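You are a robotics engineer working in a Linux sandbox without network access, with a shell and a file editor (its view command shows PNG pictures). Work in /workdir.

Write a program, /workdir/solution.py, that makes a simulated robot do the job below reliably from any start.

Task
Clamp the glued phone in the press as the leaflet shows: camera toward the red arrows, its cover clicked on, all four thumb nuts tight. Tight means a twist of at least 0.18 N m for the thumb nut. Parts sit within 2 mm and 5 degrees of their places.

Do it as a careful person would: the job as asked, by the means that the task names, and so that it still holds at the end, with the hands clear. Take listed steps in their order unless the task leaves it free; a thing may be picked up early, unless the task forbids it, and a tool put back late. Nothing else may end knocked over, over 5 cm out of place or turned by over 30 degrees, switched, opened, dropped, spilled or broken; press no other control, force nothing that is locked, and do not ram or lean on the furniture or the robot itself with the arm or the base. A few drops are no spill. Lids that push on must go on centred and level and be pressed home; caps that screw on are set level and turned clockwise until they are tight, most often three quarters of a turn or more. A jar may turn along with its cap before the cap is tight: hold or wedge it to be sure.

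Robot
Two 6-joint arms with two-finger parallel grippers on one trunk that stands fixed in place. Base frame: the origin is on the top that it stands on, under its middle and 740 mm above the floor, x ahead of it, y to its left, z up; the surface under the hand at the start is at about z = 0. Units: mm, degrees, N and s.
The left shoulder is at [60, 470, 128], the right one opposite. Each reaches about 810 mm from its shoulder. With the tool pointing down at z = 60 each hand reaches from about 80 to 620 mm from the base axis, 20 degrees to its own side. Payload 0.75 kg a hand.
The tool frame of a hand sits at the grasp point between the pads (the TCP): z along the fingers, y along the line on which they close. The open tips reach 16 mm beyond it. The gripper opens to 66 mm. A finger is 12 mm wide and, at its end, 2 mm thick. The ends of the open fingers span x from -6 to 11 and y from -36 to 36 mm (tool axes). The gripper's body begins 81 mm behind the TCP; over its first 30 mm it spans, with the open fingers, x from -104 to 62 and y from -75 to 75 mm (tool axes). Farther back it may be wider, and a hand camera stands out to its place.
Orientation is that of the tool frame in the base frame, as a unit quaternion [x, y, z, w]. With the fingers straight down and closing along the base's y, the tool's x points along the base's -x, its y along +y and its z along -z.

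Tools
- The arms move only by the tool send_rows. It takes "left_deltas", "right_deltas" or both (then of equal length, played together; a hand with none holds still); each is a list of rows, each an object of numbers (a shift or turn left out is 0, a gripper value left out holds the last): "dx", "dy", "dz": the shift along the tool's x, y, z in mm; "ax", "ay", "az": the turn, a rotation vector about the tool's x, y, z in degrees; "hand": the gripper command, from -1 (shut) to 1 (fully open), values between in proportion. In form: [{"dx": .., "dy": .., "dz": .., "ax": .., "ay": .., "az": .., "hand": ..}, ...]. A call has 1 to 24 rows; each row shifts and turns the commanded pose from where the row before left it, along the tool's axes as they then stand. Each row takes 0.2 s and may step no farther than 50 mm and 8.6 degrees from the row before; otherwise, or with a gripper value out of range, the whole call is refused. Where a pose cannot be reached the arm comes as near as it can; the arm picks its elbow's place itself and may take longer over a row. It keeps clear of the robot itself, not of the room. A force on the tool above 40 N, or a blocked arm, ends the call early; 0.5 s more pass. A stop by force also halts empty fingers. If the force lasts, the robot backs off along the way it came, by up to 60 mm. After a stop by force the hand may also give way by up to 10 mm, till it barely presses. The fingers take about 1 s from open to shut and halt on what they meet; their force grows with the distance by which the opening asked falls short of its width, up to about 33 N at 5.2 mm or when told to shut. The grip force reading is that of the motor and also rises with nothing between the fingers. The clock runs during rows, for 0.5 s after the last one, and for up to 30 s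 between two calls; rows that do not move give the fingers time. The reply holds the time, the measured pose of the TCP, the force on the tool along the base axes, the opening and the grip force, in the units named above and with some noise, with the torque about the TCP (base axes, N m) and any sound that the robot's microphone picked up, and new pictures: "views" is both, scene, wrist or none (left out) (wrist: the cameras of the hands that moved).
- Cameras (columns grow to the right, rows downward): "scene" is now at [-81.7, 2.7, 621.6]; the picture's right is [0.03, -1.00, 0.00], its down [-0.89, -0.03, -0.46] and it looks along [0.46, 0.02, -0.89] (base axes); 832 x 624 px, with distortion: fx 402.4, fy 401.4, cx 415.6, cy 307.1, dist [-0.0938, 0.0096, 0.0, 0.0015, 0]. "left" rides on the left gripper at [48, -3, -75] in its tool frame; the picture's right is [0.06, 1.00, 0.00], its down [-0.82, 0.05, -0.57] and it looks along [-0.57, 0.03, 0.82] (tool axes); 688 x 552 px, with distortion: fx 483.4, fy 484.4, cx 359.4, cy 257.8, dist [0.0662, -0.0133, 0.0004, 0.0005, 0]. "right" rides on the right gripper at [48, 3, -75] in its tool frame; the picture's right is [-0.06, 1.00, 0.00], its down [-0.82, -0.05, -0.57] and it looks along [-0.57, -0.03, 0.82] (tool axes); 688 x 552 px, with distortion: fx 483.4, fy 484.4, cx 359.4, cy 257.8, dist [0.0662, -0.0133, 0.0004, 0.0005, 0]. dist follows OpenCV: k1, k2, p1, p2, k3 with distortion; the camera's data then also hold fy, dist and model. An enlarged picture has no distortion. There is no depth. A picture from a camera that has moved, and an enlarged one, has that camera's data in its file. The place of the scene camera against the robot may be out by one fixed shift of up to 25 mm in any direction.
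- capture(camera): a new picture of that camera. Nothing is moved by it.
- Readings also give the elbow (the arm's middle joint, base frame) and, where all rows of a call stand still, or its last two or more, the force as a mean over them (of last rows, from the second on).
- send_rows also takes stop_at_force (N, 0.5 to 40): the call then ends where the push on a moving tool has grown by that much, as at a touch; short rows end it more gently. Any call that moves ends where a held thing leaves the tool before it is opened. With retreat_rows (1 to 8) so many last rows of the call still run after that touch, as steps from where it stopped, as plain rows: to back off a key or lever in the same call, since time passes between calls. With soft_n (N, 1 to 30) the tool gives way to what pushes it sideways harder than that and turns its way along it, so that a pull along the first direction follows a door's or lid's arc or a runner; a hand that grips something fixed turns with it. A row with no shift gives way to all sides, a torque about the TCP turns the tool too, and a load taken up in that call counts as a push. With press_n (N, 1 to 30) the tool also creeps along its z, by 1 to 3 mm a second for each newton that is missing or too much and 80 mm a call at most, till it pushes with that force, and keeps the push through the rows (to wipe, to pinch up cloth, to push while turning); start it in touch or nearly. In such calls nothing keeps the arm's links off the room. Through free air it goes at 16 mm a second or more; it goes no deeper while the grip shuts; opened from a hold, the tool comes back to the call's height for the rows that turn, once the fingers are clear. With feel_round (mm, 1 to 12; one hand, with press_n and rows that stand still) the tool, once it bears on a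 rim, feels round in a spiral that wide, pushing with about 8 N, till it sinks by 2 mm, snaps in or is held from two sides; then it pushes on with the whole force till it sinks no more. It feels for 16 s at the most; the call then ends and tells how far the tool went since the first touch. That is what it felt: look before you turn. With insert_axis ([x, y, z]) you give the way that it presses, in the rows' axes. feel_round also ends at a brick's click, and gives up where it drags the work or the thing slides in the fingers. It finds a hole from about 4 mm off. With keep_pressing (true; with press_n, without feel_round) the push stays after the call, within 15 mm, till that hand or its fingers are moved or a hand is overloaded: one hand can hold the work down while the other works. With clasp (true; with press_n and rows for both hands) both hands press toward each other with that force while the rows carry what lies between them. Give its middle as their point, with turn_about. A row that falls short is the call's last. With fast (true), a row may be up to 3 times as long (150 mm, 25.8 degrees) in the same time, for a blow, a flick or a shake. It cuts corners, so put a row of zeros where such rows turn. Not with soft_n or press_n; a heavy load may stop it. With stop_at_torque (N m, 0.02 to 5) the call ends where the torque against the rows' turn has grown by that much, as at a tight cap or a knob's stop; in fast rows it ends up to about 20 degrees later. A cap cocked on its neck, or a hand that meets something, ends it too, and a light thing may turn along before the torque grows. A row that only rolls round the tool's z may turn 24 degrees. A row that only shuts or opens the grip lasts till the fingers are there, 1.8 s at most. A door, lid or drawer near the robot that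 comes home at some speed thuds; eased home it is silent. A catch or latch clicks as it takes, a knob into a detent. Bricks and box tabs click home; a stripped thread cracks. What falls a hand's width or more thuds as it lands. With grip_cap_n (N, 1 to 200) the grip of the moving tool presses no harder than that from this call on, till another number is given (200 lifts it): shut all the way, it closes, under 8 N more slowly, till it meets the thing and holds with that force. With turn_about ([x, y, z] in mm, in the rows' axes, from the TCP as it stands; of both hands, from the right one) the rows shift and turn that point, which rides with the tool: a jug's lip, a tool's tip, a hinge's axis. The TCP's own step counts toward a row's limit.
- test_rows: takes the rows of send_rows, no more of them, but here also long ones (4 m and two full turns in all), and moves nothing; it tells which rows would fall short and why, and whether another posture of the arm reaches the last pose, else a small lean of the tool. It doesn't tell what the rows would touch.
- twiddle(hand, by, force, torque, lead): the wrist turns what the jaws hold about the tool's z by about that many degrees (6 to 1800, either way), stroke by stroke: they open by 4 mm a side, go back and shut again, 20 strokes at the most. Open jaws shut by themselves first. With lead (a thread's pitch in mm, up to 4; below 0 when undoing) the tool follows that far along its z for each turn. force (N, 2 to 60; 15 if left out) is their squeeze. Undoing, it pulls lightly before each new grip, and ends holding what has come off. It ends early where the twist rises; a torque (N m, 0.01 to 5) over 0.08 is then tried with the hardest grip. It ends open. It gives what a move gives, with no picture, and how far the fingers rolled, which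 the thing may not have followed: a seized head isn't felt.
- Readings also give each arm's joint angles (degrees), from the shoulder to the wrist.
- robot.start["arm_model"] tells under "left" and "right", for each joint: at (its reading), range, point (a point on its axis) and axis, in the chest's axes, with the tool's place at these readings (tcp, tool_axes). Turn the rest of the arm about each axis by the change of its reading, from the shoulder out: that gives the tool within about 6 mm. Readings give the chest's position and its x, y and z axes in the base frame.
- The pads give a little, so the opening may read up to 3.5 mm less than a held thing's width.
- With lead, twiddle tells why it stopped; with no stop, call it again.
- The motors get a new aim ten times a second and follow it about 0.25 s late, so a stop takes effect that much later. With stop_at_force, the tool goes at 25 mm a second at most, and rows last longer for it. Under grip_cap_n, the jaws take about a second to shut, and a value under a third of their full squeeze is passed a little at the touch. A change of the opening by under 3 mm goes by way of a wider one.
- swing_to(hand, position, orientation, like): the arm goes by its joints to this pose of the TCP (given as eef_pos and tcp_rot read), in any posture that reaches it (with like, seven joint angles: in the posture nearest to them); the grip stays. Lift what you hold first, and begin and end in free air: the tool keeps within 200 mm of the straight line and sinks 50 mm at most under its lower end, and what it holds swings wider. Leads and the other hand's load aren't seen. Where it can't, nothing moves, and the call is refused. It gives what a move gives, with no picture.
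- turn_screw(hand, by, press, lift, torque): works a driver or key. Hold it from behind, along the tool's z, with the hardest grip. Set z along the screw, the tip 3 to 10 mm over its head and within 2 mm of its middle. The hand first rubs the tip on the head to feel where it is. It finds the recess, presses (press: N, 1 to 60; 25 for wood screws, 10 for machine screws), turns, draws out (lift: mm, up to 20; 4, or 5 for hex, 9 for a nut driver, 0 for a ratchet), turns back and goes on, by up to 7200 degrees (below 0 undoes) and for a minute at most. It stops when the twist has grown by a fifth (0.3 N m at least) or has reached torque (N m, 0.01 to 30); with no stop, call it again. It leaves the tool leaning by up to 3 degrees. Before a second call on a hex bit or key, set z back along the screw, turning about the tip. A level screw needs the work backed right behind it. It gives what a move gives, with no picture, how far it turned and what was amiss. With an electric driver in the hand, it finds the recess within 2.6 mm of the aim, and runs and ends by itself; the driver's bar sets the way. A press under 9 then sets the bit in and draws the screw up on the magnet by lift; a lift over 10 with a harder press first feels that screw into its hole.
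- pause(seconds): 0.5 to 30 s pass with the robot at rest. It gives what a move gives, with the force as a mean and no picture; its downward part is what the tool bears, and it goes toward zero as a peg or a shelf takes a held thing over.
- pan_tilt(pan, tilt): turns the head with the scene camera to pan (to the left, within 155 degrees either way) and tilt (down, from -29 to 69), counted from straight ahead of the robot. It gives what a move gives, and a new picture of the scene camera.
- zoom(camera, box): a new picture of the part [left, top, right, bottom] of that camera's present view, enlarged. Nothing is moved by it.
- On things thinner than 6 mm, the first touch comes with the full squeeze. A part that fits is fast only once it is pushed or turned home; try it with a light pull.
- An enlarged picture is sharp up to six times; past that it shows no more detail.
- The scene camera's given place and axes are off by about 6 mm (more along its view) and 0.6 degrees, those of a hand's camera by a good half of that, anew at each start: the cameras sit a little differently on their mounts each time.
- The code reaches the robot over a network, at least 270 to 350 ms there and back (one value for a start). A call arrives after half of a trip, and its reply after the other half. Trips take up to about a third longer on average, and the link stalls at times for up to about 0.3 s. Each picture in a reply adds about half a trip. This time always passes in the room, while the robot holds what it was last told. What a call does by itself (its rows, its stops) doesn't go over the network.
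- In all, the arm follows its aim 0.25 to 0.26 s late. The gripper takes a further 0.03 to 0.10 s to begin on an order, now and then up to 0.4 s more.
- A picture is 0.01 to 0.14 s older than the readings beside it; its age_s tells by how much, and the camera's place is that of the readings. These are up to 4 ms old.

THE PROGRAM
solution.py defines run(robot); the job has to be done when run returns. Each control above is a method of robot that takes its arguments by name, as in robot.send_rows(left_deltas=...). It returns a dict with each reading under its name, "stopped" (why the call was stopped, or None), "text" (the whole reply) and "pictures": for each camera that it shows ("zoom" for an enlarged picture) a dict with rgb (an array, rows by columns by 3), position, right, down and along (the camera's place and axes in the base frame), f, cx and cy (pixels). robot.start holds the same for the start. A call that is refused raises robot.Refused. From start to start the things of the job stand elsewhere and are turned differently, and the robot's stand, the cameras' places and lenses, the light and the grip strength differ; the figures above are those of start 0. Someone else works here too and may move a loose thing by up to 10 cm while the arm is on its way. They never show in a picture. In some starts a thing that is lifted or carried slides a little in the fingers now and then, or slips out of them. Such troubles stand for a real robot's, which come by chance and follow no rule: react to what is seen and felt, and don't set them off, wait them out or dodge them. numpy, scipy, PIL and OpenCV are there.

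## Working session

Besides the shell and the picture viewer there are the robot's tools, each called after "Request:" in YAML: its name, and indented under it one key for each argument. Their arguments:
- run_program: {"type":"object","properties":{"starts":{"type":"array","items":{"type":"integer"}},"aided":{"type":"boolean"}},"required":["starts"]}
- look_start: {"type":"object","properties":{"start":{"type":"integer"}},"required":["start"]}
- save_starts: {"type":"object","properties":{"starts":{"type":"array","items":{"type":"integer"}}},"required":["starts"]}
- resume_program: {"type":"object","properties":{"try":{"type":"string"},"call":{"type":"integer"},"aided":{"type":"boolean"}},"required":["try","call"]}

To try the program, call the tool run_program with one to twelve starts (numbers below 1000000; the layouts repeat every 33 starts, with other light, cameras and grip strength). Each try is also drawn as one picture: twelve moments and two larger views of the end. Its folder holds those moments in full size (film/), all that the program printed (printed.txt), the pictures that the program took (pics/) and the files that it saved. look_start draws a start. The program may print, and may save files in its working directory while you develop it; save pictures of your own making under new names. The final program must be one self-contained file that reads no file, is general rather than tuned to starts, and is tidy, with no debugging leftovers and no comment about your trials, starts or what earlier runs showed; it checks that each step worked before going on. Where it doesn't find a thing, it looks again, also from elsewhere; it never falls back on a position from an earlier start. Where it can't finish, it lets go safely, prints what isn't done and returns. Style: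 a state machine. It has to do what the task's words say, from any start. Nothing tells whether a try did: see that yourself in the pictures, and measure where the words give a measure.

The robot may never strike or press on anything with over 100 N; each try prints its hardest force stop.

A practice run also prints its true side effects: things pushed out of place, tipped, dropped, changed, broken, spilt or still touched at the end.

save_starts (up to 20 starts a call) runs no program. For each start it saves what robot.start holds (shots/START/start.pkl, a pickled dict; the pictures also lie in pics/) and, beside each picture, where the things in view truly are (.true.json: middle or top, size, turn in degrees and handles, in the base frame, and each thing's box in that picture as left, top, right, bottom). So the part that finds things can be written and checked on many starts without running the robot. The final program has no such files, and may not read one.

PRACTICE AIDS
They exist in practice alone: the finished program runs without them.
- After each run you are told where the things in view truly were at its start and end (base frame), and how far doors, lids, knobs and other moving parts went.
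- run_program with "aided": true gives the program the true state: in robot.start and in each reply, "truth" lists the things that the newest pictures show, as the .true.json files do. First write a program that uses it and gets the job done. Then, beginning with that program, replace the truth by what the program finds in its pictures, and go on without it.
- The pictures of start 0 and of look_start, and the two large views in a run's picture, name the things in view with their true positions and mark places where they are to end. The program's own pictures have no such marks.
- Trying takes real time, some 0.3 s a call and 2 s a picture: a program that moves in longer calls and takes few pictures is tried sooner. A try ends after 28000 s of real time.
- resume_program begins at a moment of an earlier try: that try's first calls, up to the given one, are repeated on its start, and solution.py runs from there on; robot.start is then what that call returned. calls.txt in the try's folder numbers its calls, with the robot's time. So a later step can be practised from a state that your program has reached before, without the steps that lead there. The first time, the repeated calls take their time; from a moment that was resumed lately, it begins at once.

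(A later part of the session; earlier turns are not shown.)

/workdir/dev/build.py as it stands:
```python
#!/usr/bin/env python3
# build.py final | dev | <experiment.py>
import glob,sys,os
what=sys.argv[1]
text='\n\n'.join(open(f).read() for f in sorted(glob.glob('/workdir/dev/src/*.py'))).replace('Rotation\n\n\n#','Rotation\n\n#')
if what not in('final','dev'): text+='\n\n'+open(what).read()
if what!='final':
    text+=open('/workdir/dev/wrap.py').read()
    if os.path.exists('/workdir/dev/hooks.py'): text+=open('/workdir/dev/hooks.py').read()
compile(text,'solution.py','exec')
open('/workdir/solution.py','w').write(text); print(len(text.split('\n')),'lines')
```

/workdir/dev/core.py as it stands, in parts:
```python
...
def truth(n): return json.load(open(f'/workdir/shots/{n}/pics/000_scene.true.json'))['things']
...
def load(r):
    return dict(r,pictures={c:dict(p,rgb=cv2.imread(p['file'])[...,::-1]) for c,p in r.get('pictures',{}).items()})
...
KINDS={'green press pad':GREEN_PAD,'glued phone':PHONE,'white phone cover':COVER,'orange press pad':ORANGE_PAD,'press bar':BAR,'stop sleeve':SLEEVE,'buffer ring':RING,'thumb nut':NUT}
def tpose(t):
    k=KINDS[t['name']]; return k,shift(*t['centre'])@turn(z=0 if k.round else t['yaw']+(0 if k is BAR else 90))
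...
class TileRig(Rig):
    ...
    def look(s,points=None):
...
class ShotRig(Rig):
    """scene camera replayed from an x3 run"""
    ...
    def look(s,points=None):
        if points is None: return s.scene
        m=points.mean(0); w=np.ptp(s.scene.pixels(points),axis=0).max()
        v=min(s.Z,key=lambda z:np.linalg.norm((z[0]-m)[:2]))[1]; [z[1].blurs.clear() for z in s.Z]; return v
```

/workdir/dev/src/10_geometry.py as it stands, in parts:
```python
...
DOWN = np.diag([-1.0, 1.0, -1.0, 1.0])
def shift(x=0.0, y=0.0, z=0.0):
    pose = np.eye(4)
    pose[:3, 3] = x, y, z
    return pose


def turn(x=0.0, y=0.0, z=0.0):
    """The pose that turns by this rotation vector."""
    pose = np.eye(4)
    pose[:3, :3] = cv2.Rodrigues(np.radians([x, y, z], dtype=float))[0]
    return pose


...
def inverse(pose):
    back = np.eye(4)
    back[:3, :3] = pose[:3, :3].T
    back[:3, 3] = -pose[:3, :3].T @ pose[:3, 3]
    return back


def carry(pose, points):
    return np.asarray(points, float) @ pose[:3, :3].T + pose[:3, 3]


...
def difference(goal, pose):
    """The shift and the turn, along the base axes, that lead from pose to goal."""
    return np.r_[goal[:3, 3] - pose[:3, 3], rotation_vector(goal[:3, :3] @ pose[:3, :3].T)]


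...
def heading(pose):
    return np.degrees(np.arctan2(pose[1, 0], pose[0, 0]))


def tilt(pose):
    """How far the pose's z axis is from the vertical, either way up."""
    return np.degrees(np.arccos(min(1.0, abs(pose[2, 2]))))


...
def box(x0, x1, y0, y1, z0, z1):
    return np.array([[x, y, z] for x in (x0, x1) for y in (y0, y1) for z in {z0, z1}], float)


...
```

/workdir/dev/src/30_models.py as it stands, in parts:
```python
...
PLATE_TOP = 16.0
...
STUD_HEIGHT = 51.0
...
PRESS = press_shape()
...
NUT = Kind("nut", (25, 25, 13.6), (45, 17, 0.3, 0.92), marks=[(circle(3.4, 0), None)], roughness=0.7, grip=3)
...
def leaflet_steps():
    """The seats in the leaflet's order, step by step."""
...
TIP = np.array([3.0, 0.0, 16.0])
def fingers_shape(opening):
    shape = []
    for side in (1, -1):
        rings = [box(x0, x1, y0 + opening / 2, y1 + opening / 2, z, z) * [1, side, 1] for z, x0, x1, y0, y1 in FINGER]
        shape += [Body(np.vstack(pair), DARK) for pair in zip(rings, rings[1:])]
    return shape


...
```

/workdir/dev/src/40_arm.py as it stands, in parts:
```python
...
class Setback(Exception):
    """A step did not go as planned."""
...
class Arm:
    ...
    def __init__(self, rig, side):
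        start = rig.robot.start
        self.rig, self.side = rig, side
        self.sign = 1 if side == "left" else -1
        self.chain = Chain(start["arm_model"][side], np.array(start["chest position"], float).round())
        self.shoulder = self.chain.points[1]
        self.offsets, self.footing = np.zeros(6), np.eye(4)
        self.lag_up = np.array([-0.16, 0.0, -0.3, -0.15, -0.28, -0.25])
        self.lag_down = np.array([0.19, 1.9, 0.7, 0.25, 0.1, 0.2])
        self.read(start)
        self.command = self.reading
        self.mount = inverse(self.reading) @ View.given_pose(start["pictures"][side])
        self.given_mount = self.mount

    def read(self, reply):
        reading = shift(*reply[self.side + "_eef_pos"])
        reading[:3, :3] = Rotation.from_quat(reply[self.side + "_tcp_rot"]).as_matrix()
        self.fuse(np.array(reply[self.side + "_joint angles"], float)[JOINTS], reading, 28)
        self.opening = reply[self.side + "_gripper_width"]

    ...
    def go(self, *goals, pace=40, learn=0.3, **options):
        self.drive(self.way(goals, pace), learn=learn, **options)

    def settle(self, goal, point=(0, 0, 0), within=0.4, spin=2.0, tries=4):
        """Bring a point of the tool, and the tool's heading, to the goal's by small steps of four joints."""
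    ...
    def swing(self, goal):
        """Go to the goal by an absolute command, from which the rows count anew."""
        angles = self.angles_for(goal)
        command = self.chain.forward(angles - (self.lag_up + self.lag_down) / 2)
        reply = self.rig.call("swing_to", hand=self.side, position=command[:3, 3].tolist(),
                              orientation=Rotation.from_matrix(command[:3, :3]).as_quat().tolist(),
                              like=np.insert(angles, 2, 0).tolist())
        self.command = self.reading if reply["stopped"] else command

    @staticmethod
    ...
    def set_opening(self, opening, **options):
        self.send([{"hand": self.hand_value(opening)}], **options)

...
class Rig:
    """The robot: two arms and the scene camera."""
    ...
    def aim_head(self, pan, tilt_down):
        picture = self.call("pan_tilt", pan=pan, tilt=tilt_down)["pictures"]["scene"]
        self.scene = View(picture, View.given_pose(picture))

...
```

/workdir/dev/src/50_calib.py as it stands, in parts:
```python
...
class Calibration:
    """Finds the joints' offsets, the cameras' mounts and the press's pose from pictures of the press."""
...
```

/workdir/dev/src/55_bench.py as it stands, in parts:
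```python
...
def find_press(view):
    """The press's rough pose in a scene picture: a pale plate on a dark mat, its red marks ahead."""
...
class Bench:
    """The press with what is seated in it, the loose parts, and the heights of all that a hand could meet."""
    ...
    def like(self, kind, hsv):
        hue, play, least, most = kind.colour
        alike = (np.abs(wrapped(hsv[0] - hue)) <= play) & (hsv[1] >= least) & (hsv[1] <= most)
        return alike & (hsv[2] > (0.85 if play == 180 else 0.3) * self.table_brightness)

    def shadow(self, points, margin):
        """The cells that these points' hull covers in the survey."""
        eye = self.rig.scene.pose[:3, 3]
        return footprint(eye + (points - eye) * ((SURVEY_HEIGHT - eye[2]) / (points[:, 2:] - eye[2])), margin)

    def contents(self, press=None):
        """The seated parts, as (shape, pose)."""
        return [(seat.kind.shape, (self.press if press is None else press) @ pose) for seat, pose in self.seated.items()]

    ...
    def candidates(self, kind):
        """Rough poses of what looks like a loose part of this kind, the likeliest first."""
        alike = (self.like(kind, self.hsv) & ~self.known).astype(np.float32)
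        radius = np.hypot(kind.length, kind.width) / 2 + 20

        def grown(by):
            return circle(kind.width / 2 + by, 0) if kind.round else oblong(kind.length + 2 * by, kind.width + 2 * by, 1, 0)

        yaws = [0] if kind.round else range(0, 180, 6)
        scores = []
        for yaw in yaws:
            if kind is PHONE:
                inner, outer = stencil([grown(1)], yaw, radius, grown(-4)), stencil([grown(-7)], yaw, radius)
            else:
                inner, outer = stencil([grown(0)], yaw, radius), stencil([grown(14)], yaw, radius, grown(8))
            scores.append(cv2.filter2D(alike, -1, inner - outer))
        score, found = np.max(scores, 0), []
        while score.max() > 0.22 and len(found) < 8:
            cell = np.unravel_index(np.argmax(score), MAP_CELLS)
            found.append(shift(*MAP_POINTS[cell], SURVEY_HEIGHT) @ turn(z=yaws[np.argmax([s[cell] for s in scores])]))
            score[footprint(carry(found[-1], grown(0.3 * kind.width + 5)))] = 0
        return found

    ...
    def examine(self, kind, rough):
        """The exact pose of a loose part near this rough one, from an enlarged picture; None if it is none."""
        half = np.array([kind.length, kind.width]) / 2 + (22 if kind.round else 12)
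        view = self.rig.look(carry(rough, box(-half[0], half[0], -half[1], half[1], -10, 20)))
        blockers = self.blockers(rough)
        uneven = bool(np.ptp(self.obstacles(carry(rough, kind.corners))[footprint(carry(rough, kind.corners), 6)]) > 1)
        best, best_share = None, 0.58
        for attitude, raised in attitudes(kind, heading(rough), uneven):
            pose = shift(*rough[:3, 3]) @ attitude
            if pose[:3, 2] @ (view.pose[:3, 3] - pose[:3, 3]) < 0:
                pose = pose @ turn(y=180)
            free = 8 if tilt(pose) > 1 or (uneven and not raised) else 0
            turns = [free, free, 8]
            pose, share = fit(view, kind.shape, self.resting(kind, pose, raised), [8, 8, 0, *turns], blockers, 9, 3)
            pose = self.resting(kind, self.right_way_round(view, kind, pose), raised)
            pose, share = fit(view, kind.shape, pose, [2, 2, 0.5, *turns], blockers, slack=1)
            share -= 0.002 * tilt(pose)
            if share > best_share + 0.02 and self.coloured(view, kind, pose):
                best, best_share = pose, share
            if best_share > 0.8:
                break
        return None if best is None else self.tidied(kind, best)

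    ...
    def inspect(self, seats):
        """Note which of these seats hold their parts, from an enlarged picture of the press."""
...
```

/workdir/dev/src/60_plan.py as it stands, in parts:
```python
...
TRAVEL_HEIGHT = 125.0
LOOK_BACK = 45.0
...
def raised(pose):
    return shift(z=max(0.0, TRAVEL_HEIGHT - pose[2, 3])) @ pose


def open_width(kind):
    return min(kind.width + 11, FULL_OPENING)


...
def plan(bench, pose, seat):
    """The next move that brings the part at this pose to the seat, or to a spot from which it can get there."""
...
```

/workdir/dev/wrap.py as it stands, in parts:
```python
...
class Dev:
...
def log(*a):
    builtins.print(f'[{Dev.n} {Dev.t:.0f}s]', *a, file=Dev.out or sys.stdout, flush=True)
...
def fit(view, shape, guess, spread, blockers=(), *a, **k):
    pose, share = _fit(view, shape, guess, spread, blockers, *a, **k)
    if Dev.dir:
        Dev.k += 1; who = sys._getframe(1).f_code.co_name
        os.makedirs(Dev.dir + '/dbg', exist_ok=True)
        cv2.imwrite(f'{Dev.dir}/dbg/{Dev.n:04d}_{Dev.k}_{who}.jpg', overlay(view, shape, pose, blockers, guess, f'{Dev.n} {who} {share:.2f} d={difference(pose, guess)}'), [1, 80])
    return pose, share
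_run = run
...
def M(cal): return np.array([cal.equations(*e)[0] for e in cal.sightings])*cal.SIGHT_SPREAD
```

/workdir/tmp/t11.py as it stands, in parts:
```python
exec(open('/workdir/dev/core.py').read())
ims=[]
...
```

View /workdir/tmp/a.jpg

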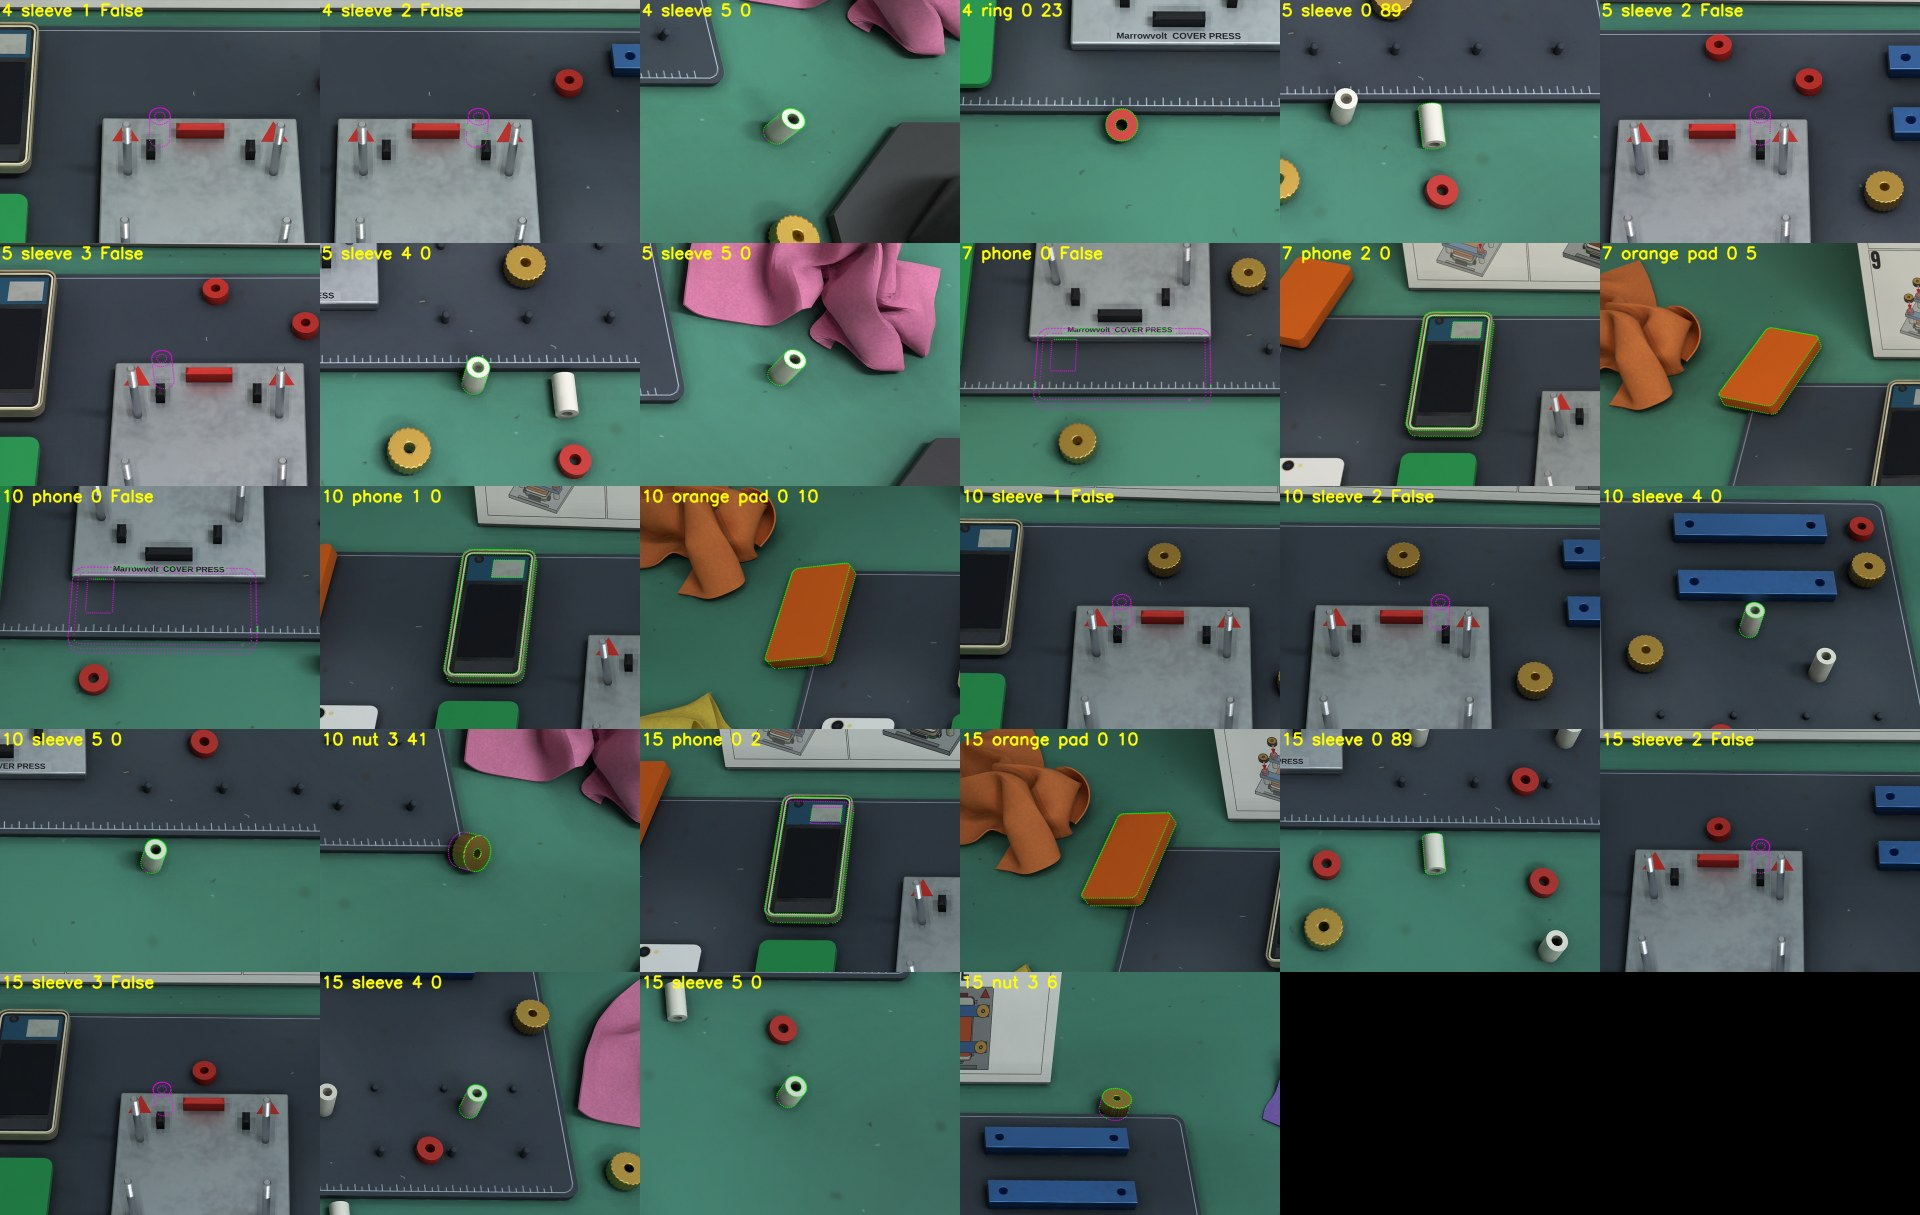

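```bash
cd /workdir && python3 - <<'EOF'
p='/workdir/dev/src/55_bench.py'; s=open(p).read()
s=s.replace('''        alike = (self.like(kind, self.hsv) & ~self.known).astype(np.float32)
''','''        alike = (self.like(kind, self.hsv) & ~self.known).astype(np.float32)
        if kind.colour[1] == 180:
            alike[self.shadow(carry(self.press, PRESS[0].points), 2)] = 0
''')
s=s.replace("if share > best_share + 0.02 and","if share > best_share + (0.02 if best is None else 0.06) and")
open(p,'w').write(s)
EOF
cat > dev/src/70_job.py <<'EOF'
# ---------------------------------------------------------------------------
# The job
# ---------------------------------------------------------------------------

HOVER = 14.0
PATIENCE = 6


def parking(arm):
    return shift(330, arm.sign * 310, 290) @ DOWN


class Job:
    """A state machine: each state is a method that does one step and returns the next state."""

    def __init__(self, robot):
        self.rig = Rig(robot)
        self.bench = None
        self.steps = leaflet_steps()
        self.move = self.held = None
        self.clicked = False
        self.tight = set()
        self.setbacks = 0

    def run(self, state):
        while state is not None:
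            try:
                state = state()
            except Setback as setback:
                print(f"Setback in {state.__name__}: {setback}.")
                self.setbacks += 1
                state = self.recover

    # -- Moving about ---------------------------------------------------------

    def travel(self, arm, goal, **options):
        """Up, across and down to the goal, round the robot's post if need be."""
        ends = raised(arm.tool), raised(goal)
        goals = [ends[0]] if ends[0][2, 3] > arm.tool[2, 3] + 5 else []
        line = np.linspace(ends[0][:2, 3], ends[1][:2, 3], 12)
        nearness = np.linalg.norm(line, axis=1)
        if nearness.min() < 170 and 0 < nearness.argmin() < 11:
            goals.append(shift(220, line[nearness.argmin(), 1], TRAVEL_HEIGHT + 20) @ DOWN)
        goals += [ends[1]] if ends[1][2, 3] > goal[2, 3] + 5 else []
        arm.go(*goals, goal, **options)

    def park(self, arm):
        if np.linalg.norm(difference(parking(arm), arm.tool)[:3]) > 30:
            self.travel(arm, parking(arm))
        if arm.adrift:
            arm.swing(parking(arm))

    def look_in_hand(self, view):
        """Measure how the part lies in the fingers."""
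        arm, kind = self.move.arm, self.move.kind
        pose, view.pose = view.pose, arm.mount
        fingers = [(fingers_shape(arm.opening), np.eye(4))]
        held, share = fit(view, kind.shape, self.held, [3, 1, 2, 2, 4, 2], fingers, 5, 2)
        view.pose = pose
        if share < 0.55 or not kind.width - 5 < arm.opening < kind.width + 2:
            raise Setback(f"the {kind.name} is not in the fingers as it should be")
        self.held = held

    # -- States ---------------------------------------------------------------

    def calibrate(self):
        rig = self.rig
        for arm in rig.arms:
            self.park(arm)
        rig.aim_head(0, 62)
        rough = fit(rig.scene, PRESS, find_press(rig.scene), [10, 10, 10, 1, 1, 5], search=8, slack=6)[0]
        view = rig.look(carry(rough, box(-90, 90, -75, 75, 0, STUD_HEIGHT)))
        seen, share = fit(view, PRESS, rough, [10, 10, 10, 1, 1, 2], slack=3)
        if share < 0.6:
            raise Setback("the press is not to be seen")
        calibration = Calibration(rig, shift(*seen[:2, 3], PLATE_TOP) @ turn(z=heading(seen)))
        for arm in rig.arms:
            calibration.calibrate(arm)
            self.park(arm)
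        rig.scene.pose = calibration.press @ inverse(seen) @ rig.scene.pose
        self.bench = Bench(rig, calibration.press)
        return self.survey

    def open_seats(self):
        """The empty seats of the first step that is not complete, from left to right."""
        for step in self.steps:
            seats = [seat for seat in step if seat not in self.bench.seated]
            if seats:
                return sorted(seats, key=lambda seat: -carry(self.bench.press, seat.pose[:3, 3])[1].round(-1))
        return []

    def survey(self):
        """Look over the bench, and choose the next part and the way to move it."""
        bench = self.bench
        for arm in self.rig.arms:
            self.park(arm)
        if self.move is not None and self.move.seat is not None:
            bench.inspect([self.move.seat])
            if self.move.seat in bench.seated:
                self.setbacks = 0
        self.move = None
        if not self.clicked and self.steps[2][0] in bench.seated:
            return self.click
        seats = self.open_seats()
        if not seats:
            return self.finish
        bench.survey(self.rig.look())
        kind = seats[0].kind
        found = bench.candidates(kind)
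        for rough in sorted(found[:len(seats)], key=lambda pose: -pose[1, 3]) + found[len(seats):]:
            pose = bench.examine(kind, rough)
            self.move = None if pose is None else plan(bench, pose, seats[0])
            if self.move is not None:
                return self.fetch
        raise Setback(f"no {kind.name} that can be taken is to be seen")

    def fetch(self):
        """Look at the part from close by, take it and lift it."""
        move = self.move
        arm, kind = move.arm, move.kind
        self.travel(arm, move.source @ move.grasp @ shift(z=-LOOK_BACK), opening=open_width(kind))
        view = arm.look()
        free = 5 if tilt(move.source) else 0.5
        blockers = [arm.fingers] + self.bench.blockers(move.source)
        pose, share = fit(view, kind.shape, move.source, [4, 4, 2, free, free, 3], blockers, 8, 2.5)
        if share < 0.55:
            raise Setback(f"the {kind.name} is no longer where it was seen")
        pick = pose @ move.grasp
        over = pick @ shift(z=-(kind.height - kind.grip + 4))
        arm.go(over, pace=20)
        arm.settle(over, TIP, 0.7)
        arm.go(pick, pace=6)
        arm.settle(pick, TIP, 0.8)
        arm.set_opening(0)
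        if not kind.width - 4.5 < arm.opening < kind.width + 1.5:
            raise Setback(f"the fingers did not close on the {kind.name}")
        self.held = inverse(arm.tool) @ pose
        self.held[1, 3] = 0
        arm.go(shift(z=15) @ arm.tool, pace=10)
        return self.set_down if move.seat is None else self.insert

    def let_go(self, arm, kind):
        arm.set_opening(open_width(kind))
        self.held = None
        arm.go(arm.tool @ shift(z=-20), pace=10)

    def set_down(self):
        """Put the part on a free spot, from where it is taken anew."""
        move = self.move
        arm = move.arm
        self.travel(arm, shift(z=HOVER + 6) @ move.target @ inverse(self.held))
        self.look_in_hand(arm.look())
        goal = move.target @ inverse(self.held)
        arm.go(shift(z=4) @ goal, pace=10)
        arm.go(shift(z=-1) @ goal, pace=4, learn=0)
        self.let_go(arm, move.kind)
        return self.survey

    def aim(self, height):
        """Bring the held part right over its seat, by pictures that show both; returns its pose when seated."""
        move, bench = self.move, self.bench
        arm, kind = move.arm, move.kind
        for _ in range(4):
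            view = arm.look()
            self.look_in_hand(view)
            blockers = [arm.fingers, (kind.shape, arm.tool @ self.held)]
            press, share = fit(view, PRESS, bench.press, [2, 2, 1, 0.3, 0.3, 0.5], blockers + bench.contents(), slack=2.5)
            if share < 0.5:
                raise Setback("the hand's camera does not make out the press")
            target = press @ inverse(bench.press) @ move.target
            if kind.round:
                target = shift(*target[:3, 3]) @ turn(z=heading(arm.tool @ self.held))
            miss = difference(shift(z=height) @ target, arm.tool @ self.held)
            if np.hypot(*miss[:2]) < 2.5 and np.abs(miss[3:]).max() < 2:
                return target
            arm.go(shift(z=height) @ target @ inverse(self.held), pace=10)
        raise Setback(f"the {kind.name} does not come to rest over its place")

    def lower(self, arm, height):
        """Lower the held part straight down to this height; returns by how much it was stopped short."""
        for _ in range(2):
            left = (arm.tool @ self.held)[2, 3] - height
            if left > 0.6:
                arm.go(shift(z=-left) @ arm.tool, pace=5, learn=0)
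        return (arm.tool @ self.held)[2, 3] - height

    def insert(self):
        """Lower the part into its seat."""
        move = self.move
        arm, kind, seat = move.arm, move.kind, move.seat
        self.travel(arm, shift(z=seat.entry + HOVER) @ move.target @ inverse(self.held))
        for _ in range(3):
            target = self.aim(seat.entry + HOVER)
            over = shift(z=seat.entry + 3) @ target @ inverse(self.held)
            arm.go(over, pace=6)
            arm.settle(over, carry(self.held, [0, 0, -kind.top]), 0.4, 5 if kind.round else 0.4)
            if kind is NUT:
                return self.screw_on
            entered = max(seat.entry - 4.5, 0)
            if self.lower(arm, target[2, 3] + entered) < 2.2:
                self.lower(arm, target[2, 3] - 0.3)
                self.let_go(arm, kind)
                return self.survey
            arm.go(shift(z=seat.entry + HOVER) @ target @ inverse(self.held), pace=10)
        raise Setback(f"the {kind.name} does not go into its place")

    def click(self):
        self.clicked = True
        return self.survey

    def screw_on(self):
        return None

    def recover(self):
        return None

    def finish(self):
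        return None


def run(robot):
    job = Job(robot)
    job.run(job.calibrate)
EOF
python3 - <<'EOF'
p='/workdir/dev/src/40_arm.py'; s=open(p).read()
s=s.replace("        self.command = self.reading\n        self.mount","        self.command, self.adrift = self.reading, True\n        self.mount")
s=s.replace('''                self.command = self.reading
                raise''','''                self.command, self.adrift = self.reading, True
                raise''')
s=s.replace('''        self.command = self.reading if reply["stopped"] else command
''','''        self.command, self.adrift = (self.reading, True) if reply["stopped"] else (command, False)
''')
open(p,'w').write(s)
EOF
cat > tmp/t12.py <<'EOF'
exec(open('/workdir/dev/core.py').read())
for st in map(int,sys.argv[1:]):
    rig=ShotRig(st); t0=time.time(); b=Bench(rig,rig.P); T=truth(st%33); line=f'{st} press y {rig.P[1,3]}'
    for step in leaflet_steps():
        k=step[0].kind; got=[]
        for t in T:
            if KINDS[t['name']] is not k: continue
            G=tpose(t)[1]
            if t['tilt']>2: G=b.examine(k,G)
            got.append(G)
        got.sort(key=lambda p:-p[1,3]); seats=sorted(step,key=lambda s:-s.pose[1,3])
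        line+=f'\n  {k.name}:'
        for G,s in zip(got,seats):
            t1=time.time(); m=plan(b,G,s)
            if m is None: line+=f' NONE{G[:2,3].round()}'; continue
            tool=m.source@m.grasp
            line+=f' {m.arm.side[0]}{"" if m.seat else "R"+str(m.target[:2,3].astype(int))} c{m.cost:.1f} l{tilt(m.grasp):.0f}'+(f' t{tilt(G):.0f}' if tilt(G)>1 else '')+(f' ({time.time()-t1:.0f}s)' if time.time()-t1>1.5 else '')+';'
        for s in step: b.seated[s]=s.pose
        b.survey(rig.scene)
    print(line.replace('\n',''),flush=True); del rig,b
EOF
python3 tmp/t12.py 4 5 7 10 11 12 15 18 19 21 24 28
```

```text
4 press y -25.0  green pad: l c2.0 l0;  phone: l c1.9 l0;  cover: l c2.0 l0;  orange pad: l c2.4 l0;  sleeve: r c2.5 l0; r c3.8 l12; r c3.3 l12; rR[140 -20] c4.0 l35;  bar: r c1.4 l0; r c0.8 l0;  ring: rR[140 -20] c1.0 l0 t23; l c1.9 l12; r c0.3 l0; r c0.1 l0;  nut: r c0.9 l0; rR[130 -10] c4.1 l35;
5 press y 25.0  green pad: l c1.1 l0;  phone: l c1.1 l0;  cover: l c1.2 l0;  orange pad: l c1.1 l0;  sleeve: l c1.6 l0; l c3.6 l12; rR[160 100] c7.7 l45 t89 (18s); rR[150   0] c2.9 l24;  bar: r c2.7 l12; r c1.5 l0;  ring: l c2.3 l12; rR[150   0] c1.5 l0; r c0.6 l0; r c0.2 l0;  nut: l c0.6 l0; rR[140   0] c0.0 l0;
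7 press y 25.0  green pad: l c1.1 l0;  phone: l c1.1 l0;  cover: l c1.2 l0;  orange pad: l c1.0 l0 t5;  sleeve: l c3.5 l12; rR[160   0] c0.0 l0; r c2.2 l0; r c1.6 l0;  bar: r c2.7 l12; r c1.6 l0;  ring: l c2.0 l12; rR[150   0] c2.0 l12; r c0.9 l0; r c0.1 l0;  nut: l c0.0 l0; rR[150 -10] c0.1 l0;
10 press y 25.0  green pad: l c1.1 l0;  phone: l c1.1 l0;  cover: l c1.2 l0;  orange pad: l c2.0 l0 t10;  sleeve: l c1.6 l0; l c3.2 l0; r c2.2 l0; r c1.6 l0;  bar: r c10.2 l12; r c1.6 l0;  ring: l c0.1 l0; l c3.5 l12; r c0.9 l0; r c1.1 l0;  nut: rR[150   0] c0.4 l0; rR[150   0] c5.1 l35 t41 (2s);
11 press y 25.0  green pad: l c1.1 l0;  phone: l c1.1 l0;  cover: l c1.2 l0;  orange pad: l c5.2 l0;  sleeve: l c1.6 l0; l c1.6 l0; r c2.2 l0; r c1.6 l0;  bar: r c2.7 l12; r c1.6 l0;  ring: l c0.7 l0; l c1.2 l0; r c1.7 l12; r c0.1 l0;  nut: rR[150  30] c2.1 l12; rR[150  30] c0.2 l0;
12 press y 75.0  green pad: l c0.9 l0;  phone: l c0.9 l0;  cover: l c1.0 l0;  orange pad: l c0.9 l0 t9;  sleeve: l c1.6 l0; rR[160   0] c2.2 l12; r c3.4 l12; r c2.4 l0;  bar: r c4.0 l24; r c2.8 l12;  ring: l c0.3 l0; rR[150   0] c1.1 l0; rR[150   0] c1.5 l12 t24; r c0.8 l0;  nut: l c1.2 l0; rR[150  10] c0.1 l0;
15 press y 25.0  green pad: l c1.1 l0;  phone: l c1.1 l0;  cover: l c1.2 l0;  orange pad: l c1.8 l0 t10;  sleeve: l c3.8 l12; rR[120 -80] c6.7 l45 t89 (13s); r c2.2 l0; r c1.6 l0;  bar: r c2.7 l12; r c1.6 l0;  ring: l c1.8 l12; l c0.4 l0; r c0.7 l0; r c0.1 l0;  nut: l c0.1 l0; rR[150  20] c0.0 l0;
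18 press y 25.0  green pad: l c1.1 l0;  phone: l c1.1 l0;  cover: l c1.2 l0;  orange pad: l c1.2 l0;  sleeve: l c1.7 l0; l c1.7 l0; r c2.9 l12; r c1.6 l0;  bar: r c2.7 l12; NONE[ 464.00 -147.00]  ring: l c2.2 l12; rR[150   0] c1.6 l12 t21; r c0.8 l0; r c0.3 l0;  nut: rR[150   0] c0.0 l0; rR[150   0] c0.0 l0;
19 press y 25.0  green pad: l c1.1 l0;  phone: l c1.1 l0;  cover: l c1.2 l0;  orange pad: l c1.0 l0;  sleeve: l c1.8 l0; l c2.3 l0; r c2.2 l0; r c2.1 l0;  bar: r c2.7 l12; r c1.5 l0;  ring: l c0.9 l0; rR[150  10] c1.8 l12; r c0.6 l0; r c1.7 l12;  nut: l c1.4 l0; rR[150  10] c0.1 l0;
21 press y 75.0  green pad: l c0.9 l0;  phone: l c0.9 l0;  cover: l c1.0 l0;  orange pad: l c1.0 l0;  sleeve: l c1.6 l0; rR[160 -30] c0.3 l0; r c3.4 l12; rR[160 -30] c2.9 l24;  bar: r c9.4 l24; r c2.9 l12;  ring: l c0.1 l0; lR[150 -40] c2.0 l12 t31; r c1.9 l12; r c0.9 l0;  nut: rR[150 -40] c0.8 l0; rR[150 -40] c0.0 l0;
24 press y 25.0  green pad: l c1.1 l0;  phone: l c1.1 l0;  cover: l c1.2 l0;  orange pad: l c2.5 l0 t12;  sleeve: NONE[175.00 -22.00] l c5.0 l12; r c2.2 l0; r c1.7 l0;  bar: r c2.6 l12; r c1.4 l0;  ring: l c1.7 l0; l c2.3 l12; r c1.7 l12; r c0.1 l0;  nut: l c1.2 l0; l c1.2 l0;
28 press y 25.0  green pad: l c1.1 l0;  phone: l c1.1 l0;  cover: l c1.2 l0;  orange pad: l c1.0 l0;  sleeve: l c2.4 l0; l c3.6 l12; r c2.2 l0; r c1.6 l0;  bar: r c2.7 l12; r c1.6 l0;  ring: l c0.1 l0; rR[130 -10] c1.3 l0; r c0.6 l0; r c1.7 l12;  nut: rR[130 -20] c0.7 l0 t18; rR[130 -20] c0.0 l0;
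```

```bash
cd /workdir && cat > dev/hooks.py <<'EOF'

import io, glob
_G = globals()
class _P(pickle.Pickler):
    def persistent_id(s, o):
        if isinstance(o, Recorder): return 'robot'
        if isinstance(o, type) and _G.get(o.__name__) is o and o.__module__ == Job.__module__: return o.__name__
        if isinstance(o, Kind): return next(k for k, v in _G.items() if v is o)
def _load(path, robot):
    u = pickle.Unpickler(open(path, 'rb')); u.persistent_load = lambda k: robot if k == 'robot' else _G[k]
    return u.load()
def print(*a): log('PRINT', *a); builtins.print(*a)
_NAMES = {'green pad': 'green press pad', 'phone': 'glued phone', 'cover': 'white phone cover', 'orange pad': 'orange press pad', 'bar': 'press bar', 'sleeve': 'stop sleeve', 'ring': 'buffer ring', 'nut': 'thumb nut'}
def _truth(kind, near):
    T = Dev.truth
    if not T: return ''
    T = T['things'] if isinstance(T, dict) else T
    c = [t for t in T if t['name'] == _NAMES[kind.name]]
    if not c: return ''
    t = min(c, key=lambda t: np.linalg.norm(np.array(t['centre']) - near[:3, 3]))
    return f"TRUE {t['centre']} yaw {t.get('yaw')} tilt {t.get('tilt')}"
def _state(name):
    f = getattr(Job, name)
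    def g(s):
        m = s.move
        log('==', name, '' if m is None else f'{m.kind.name} {m.arm.side} from {m.source[:3,3]} t{tilt(m.source):.0f} to {m.target[:3,3]} lean {tilt(m.grasp):.0f} cost {m.cost:.1f} {"seat" if m.seat else "relay"}')
        if Dev.dir:
            os.makedirs('states', exist_ok=True)
            if s.rig.scene is not None: s.rig.scene.blurs = {}
            b = io.BytesIO(); _P(b).dump((s, name, getattr(s.rig.robot, 'start'))); import gzip
            open(f'states/{Dev.n}.pkl', 'wb').write(b.getvalue()) if name in SAVE else None
        return f(s)
    g.__name__ = name; setattr(Job, name, g)
SAVE = ('survey', 'click', 'screw_on', 'tighten', 'insert', 'recover', 'finish')
for _n in ('calibrate', 'survey', 'fetch', 'set_down', 'insert', 'click', 'screw_on', 'tighten', 'recover', 'finish', 'give_up'):
    if hasattr(Job, _n): _state(_n)
def _spy(cls, name, say):
    f = getattr(cls, name)
    def g(s, *a, **k):
        r = f(s, *a, **k); log('  ', name, say(s, r, *a, **k)); return r
    setattr(cls, name, g)
_spy(Arm, 'settle', lambda s, r, goal, point=(0, 0, 0), *a, **k: f'{carry(goal, point) - carry(s.tool, point)} {difference(goal, s.tool)[3:]}')
_spy(Arm, 'set_opening', lambda s, r, o, **k: f'{o} -> {s.opening}')
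_spy(Job, 'look_in_hand', lambda s, r, v: f'{difference(s.held, inverse(s.move.grasp))} w {s.move.arm.opening} est {(s.move.arm.tool @ s.held)[:3,3]} {_truth(s.move.kind, s.move.arm.tool @ s.held)}')
_spy(Job, 'lower', lambda s, r, *a: f'short {r:.2f} at {(inverse(s.bench.press) @ s.move.arm.tool @ s.held)[:3,3]}')
_spy(Job, 'aim', lambda s, r, *a: f'{difference(r, s.move.target)}')
_spy(Bench, 'inspect', lambda s, r, seats: ' '.join(f'{x.kind.name} {difference(s.seated[x], x.pose) if x in s.seated else "NOT SEATED"} {_truth(x.kind, s.press @ x.pose)}' for x in seats))
_spy(Calibration, 'calibrate', lambda s, r, arm: f'{s.press[:3,3]} {heading(s.press):.2f} n {len(s.sightings)} rms {np.sqrt((M(s)**2).mean(0))}')
_fresh = _run
def _run(robot):
    if robot.start['time_s'] < 0.5: return _fresh(robot)
    run_, n = open('/workdir/dev/resume.txt').read().split()
    job, name, start = _load(f'/workdir/runs/{run_}/states/{n}.pkl', robot)
    robot.start = start; Dev.n = int(n)
    if 'resumed' in _G: return resumed(job, name)
    job.run(getattr(job, name))
EOF
python3 - <<'EOF'
p='/workdir/dev/wrap.py'; s=open(p).read()
s=s.replace("""f'{Dev.n} {who} {share:.2f} d={difference(pose, guess)}'), [1, 80])""","""f'{Dev.n} {who} {share:.2f} d={difference(pose, guess)}'), [1, 80])
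        if who not in ('examine', 'sight'): log('     fit', who, f'{share:.2f}', difference(pose, guess))""")
s=s.replace("    if Dev.dir:\n        Dev.k += 1; who = sys._getframe(1).f_code.co_name","    who = sys._getframe(1).f_code.co_name\n    if Dev.dir and who not in ('examine', 'sight'):\n        Dev.k += 1")
open(p,'w').write(s)
EOF
python3 dev/build.py dev
```

```text
1520 lines
```

Request:
run_program:
  starts: [0]
  aided: true

```text
start 0: the program ran to its end; ended at 201 s after 111 calls; force stops 0; side effects: none; picture: runs/012_start0/film.png
truly, at the start (base frame, mm): green press pad middle [263.0, 117.0, 17.0], turned -90.0 degrees; glued phone middle [407.0, 117.0, 18.0], turned -90.0 degrees; orange press pad middle [490.0, 254.0, 10.0], turned 84.0 degrees; press bar middle [389.0, -211.0, 11.0], turned -90.0 degrees; press bar middle [445.0, -211.0, 11.0], turned -90.0 degrees; stop sleeve middle [183.0, -212.0, 12.0], turned 98.0 degrees; buffer ring middle [478.0, -296.0, 10.0], turned -71.0 degrees; stop sleeve middle [430.0, -58.0, 18.0], turned 70.0 degrees; buffer ring middle [450.0, -113.0, 10.0], turned -58.0 degrees; stop sleeve middle [61.0, -196.0, 12.0], turned -11.0 degrees; buffer ring middle [335.0, -284.0, 10.0], turned -169.0 degrees; stop sleeve middle [182.0, -137.0, 12.0], turned -5.0 degrees; buffer ring middle [125.0, -138.0, 4.0], turned 147.0 degrees; white phone cover middle [263.0, 220.0, 15.0], turned -90.0 degrees; thumb nut middle [107.0, 5.0, 7.0], turned -178.0 degrees; thumb nut middle [172.0, -7.0, 7.0], turned 22.0 degrees
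truly, at the end (base frame, mm): glued phone middle [307.0, -24.0, 28.0], turned -91.0 degrees; orange press pad middle [491.0, 254.0, 10.0], turned 84.0 degrees; press bar middle [389.0, -211.0, 11.0], turned -90.0 degrees; press bar middle [445.0, -211.0, 11.0], turned -90.0 degrees; stop sleeve middle [183.0, -212.0, 12.0], turned 98.0 degrees; buffer ring middle [478.0, -296.0, 10.0], turned -71.0 degrees; stop sleeve middle [430.0, -58.0, 18.0], turned 69.0 degrees; buffer ring middle [450.0, -113.0, 10.0], turned -58.0 degrees; stop sleeve middle [61.0, -196.0, 12.0], turned -11.0 degrees; buffer ring middle [335.0, -284.0, 10.0], turned -169.0 degrees; stop sleeve middle [182.0, -137.0, 12.0], turned -5.0 degrees; buffer ring middle [125.0, -138.0, 4.0], turned 147.0 degrees; white phone cover middle [263.0, 220.0, 15.0], turned -90.0 degrees; thumb nut middle [107.0, 5.0, 7.0], turned -178.0 degrees; thumb nut middle [172.0, -7.0, 7.0], turned 22.0 degrees; thumb nut middle [455.0, -7.0, 13.0], turned 110.0 degrees
Setback in survey: no cover that can be taken is to be seen.
```

```bash
cd /workdir; cat runs/012_start0/log.txt | cut -c1-220 | head -120
```

```text
[0 0s] == calibrate 
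[5 8s]      fit calibrate 0.90 [-1.37  1.30  1.35  0.06 -0.01 -0.65]
[6 8s]      fit calibrate 0.80 [-0.14 -0.90 -1.21  0.22 -0.14 -0.02]
[24 50s]    calibrate [311.40 -28.45  16.00] -0.81 n 9 rms [0.18 0.12 0.41 0.07 0.08 0.04]
[43 94s]    calibrate [310.90 -29.52  16.00] -0.85 n 18 rms [0.25 0.21 0.64 0.07 0.12 0.04]
[45 99s]      fit __init__ 0.94 [ 0.29  1.18  0.00 -0.00 -0.00  0.01]
[45 99s] == survey 
[47 99s] == fetch green pad left from [266.87 113.24  15.43] t0 to [310.90 -29.52  19.00] lean 0 cost 2.1 seat
[49 106s]      fit fetch 1.00 [-1.29  0.07  1.22 -0.02 -0.09 -0.04]
[53 112s]    settle [ 0.16  0.28 -0.05] [ 0.16 -0.61 -0.04]
[54 114s]    settle [ 0.35 -0.68  0.67] [-0.19 -0.01 -0.01]
[55 115s]    set_opening 0 -> 57.8
[56 117s] == insert green pad left from [266.87 113.24  15.43] t0 to [310.90 -29.52  19.00] lean 0 cost 2.1 seat
[58 121s]      fit look_in_hand 0.92 [-0.25 -0.59 -0.15 -0.00  0.23  0.12]
[58 121s]    look_in_hand [-0.71 -0.59 -1.42  0.23  0.18  0.14] w 57.8 est [311.70 -28.32  41.15] TRUE [311.0, -24.0, 42.0] yaw -90.0 tilt 1
[58 121s]      fit aim 0.85 [-0.08  0.38 -0.20 -0.01 -0.04 -0.19]
[58 121s]    aim [-0.08  0.38 -0.20 -0.01 -0.04 -0.19]
[63 129s]    settle [ 0.22 -0.87  2.23] [-0.21 -0.35  0.19]
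[65 132s]    lower short -1.51 at [-0.42  0.56  7.79]
[67 135s]    lower short 2.75 at [-0.17  0.45  5.25]
[68 137s]    set_opening 66.0 -> 66.1
[69 139s] == survey green pad left from [266.87 113.24  15.43] t0 to [310.90 -29.52  19.00] lean 0 cost 2.1 seat
[71 143s]      fit inspect 0.93 [-0.81  0.56 -0.00  0.00  0.00 -0.04]
[71 143s]    inspect green pad [-0.82  0.54 -0.00  0.00  0.00 -0.04] TRUE [309.0, -25.0, 19.0] yaw -90.0 tilt 0
[73 143s] == fetch phone left from [410.20 111.05  17.60] t0 to [310.90 -29.52  26.00] lean 0 cost 2.0 seat
[75 149s]      fit fetch 0.99 [-0.86  0.56  0.37 -0.01 -0.04 -0.05]
[76 151s]    settle [ 0.01 -0.25  0.57] [-0.13 -0.06 -0.18]
[78 154s]    settle [0.13 0.05 0.54] [ 0.10  0.04 -0.19]
[79 156s]    set_opening 0 -> 58.7
[80 158s] == insert phone left from [410.20 111.05  17.60] t0 to [310.90 -29.52  26.00] lean 0 cost 2.0 seat
[82 162s]      fit look_in_hand 0.98 [-0.50 -0.64  0.13 -0.13 -0.07 -0.22]
[82 162s]    look_in_hand [ 0.16 -0.64 -0.58 -0.31  0.26 -0.03] w 58.7 est [310.31 -29.66  42.02] TRUE [309.0, -25.0, 42.0] yaw -90.0 tilt 0
[82 162s]      fit aim 0.88 [-0.03  0.46  0.19 -0.07 -0.07 -0.20]
[82 162s]    aim [-0.04  0.47  0.19 -0.07 -0.07 -0.20]
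[87 170s]    settle [ 1.18 -1.95  0.94] [-0.56  0.09  0.08]
[89 173s]    lower short 2.59 at [-1.47  1.34 13.28]
[91 174s]      fit look_in_hand 0.81 [-2.26 -0.99  3.12 -0.40 -0.68 -0.38]
[91 174s]    look_in_hand [-2.10 -1.64  2.54 -0.71 -0.42 -0.42] w 58.7 est [311.79 -30.36  41.24] TRUE [309.0, -25.0, 44.0] yaw -90.0 tilt 0
[91 174s]      fit aim 0.87 [-0.06  0.25  0.15 -0.01  0.04 -0.12]
[91 174s]    aim [-0.05  0.25  0.15 -0.01  0.04 -0.12]
[96 182s]    settle [ 0.50 -0.47  0.58] [ 0.42  0.45 -0.03]
[98 185s]    lower short -0.49 at [-0.48 -0.06 10.16]
[98 185s]    lower short 0.31 at [-0.48 -0.06 10.16]
[99 187s]    set_opening 66.0 -> 66.0
[100 189s] == survey phone left from [410.20 111.05  17.60] t0 to [310.90 -29.52  26.00] lean 0 cost 2.0 seat
[102 192s]      fit inspect 0.67 [-0.01  1.11  0.00 -0.00 -0.00 -0.52]
[102 192s]    inspect phone [-0.03  1.11  0.00 -0.00 -0.00 -0.52] TRUE [307.0, -24.0, 28.0] yaw -91.0 tilt 2
[111 192s] PRINT Setback in survey: no cover that can be taken is to be seen.
[111 192s] == recover 
[111 192s] cpu 20
```

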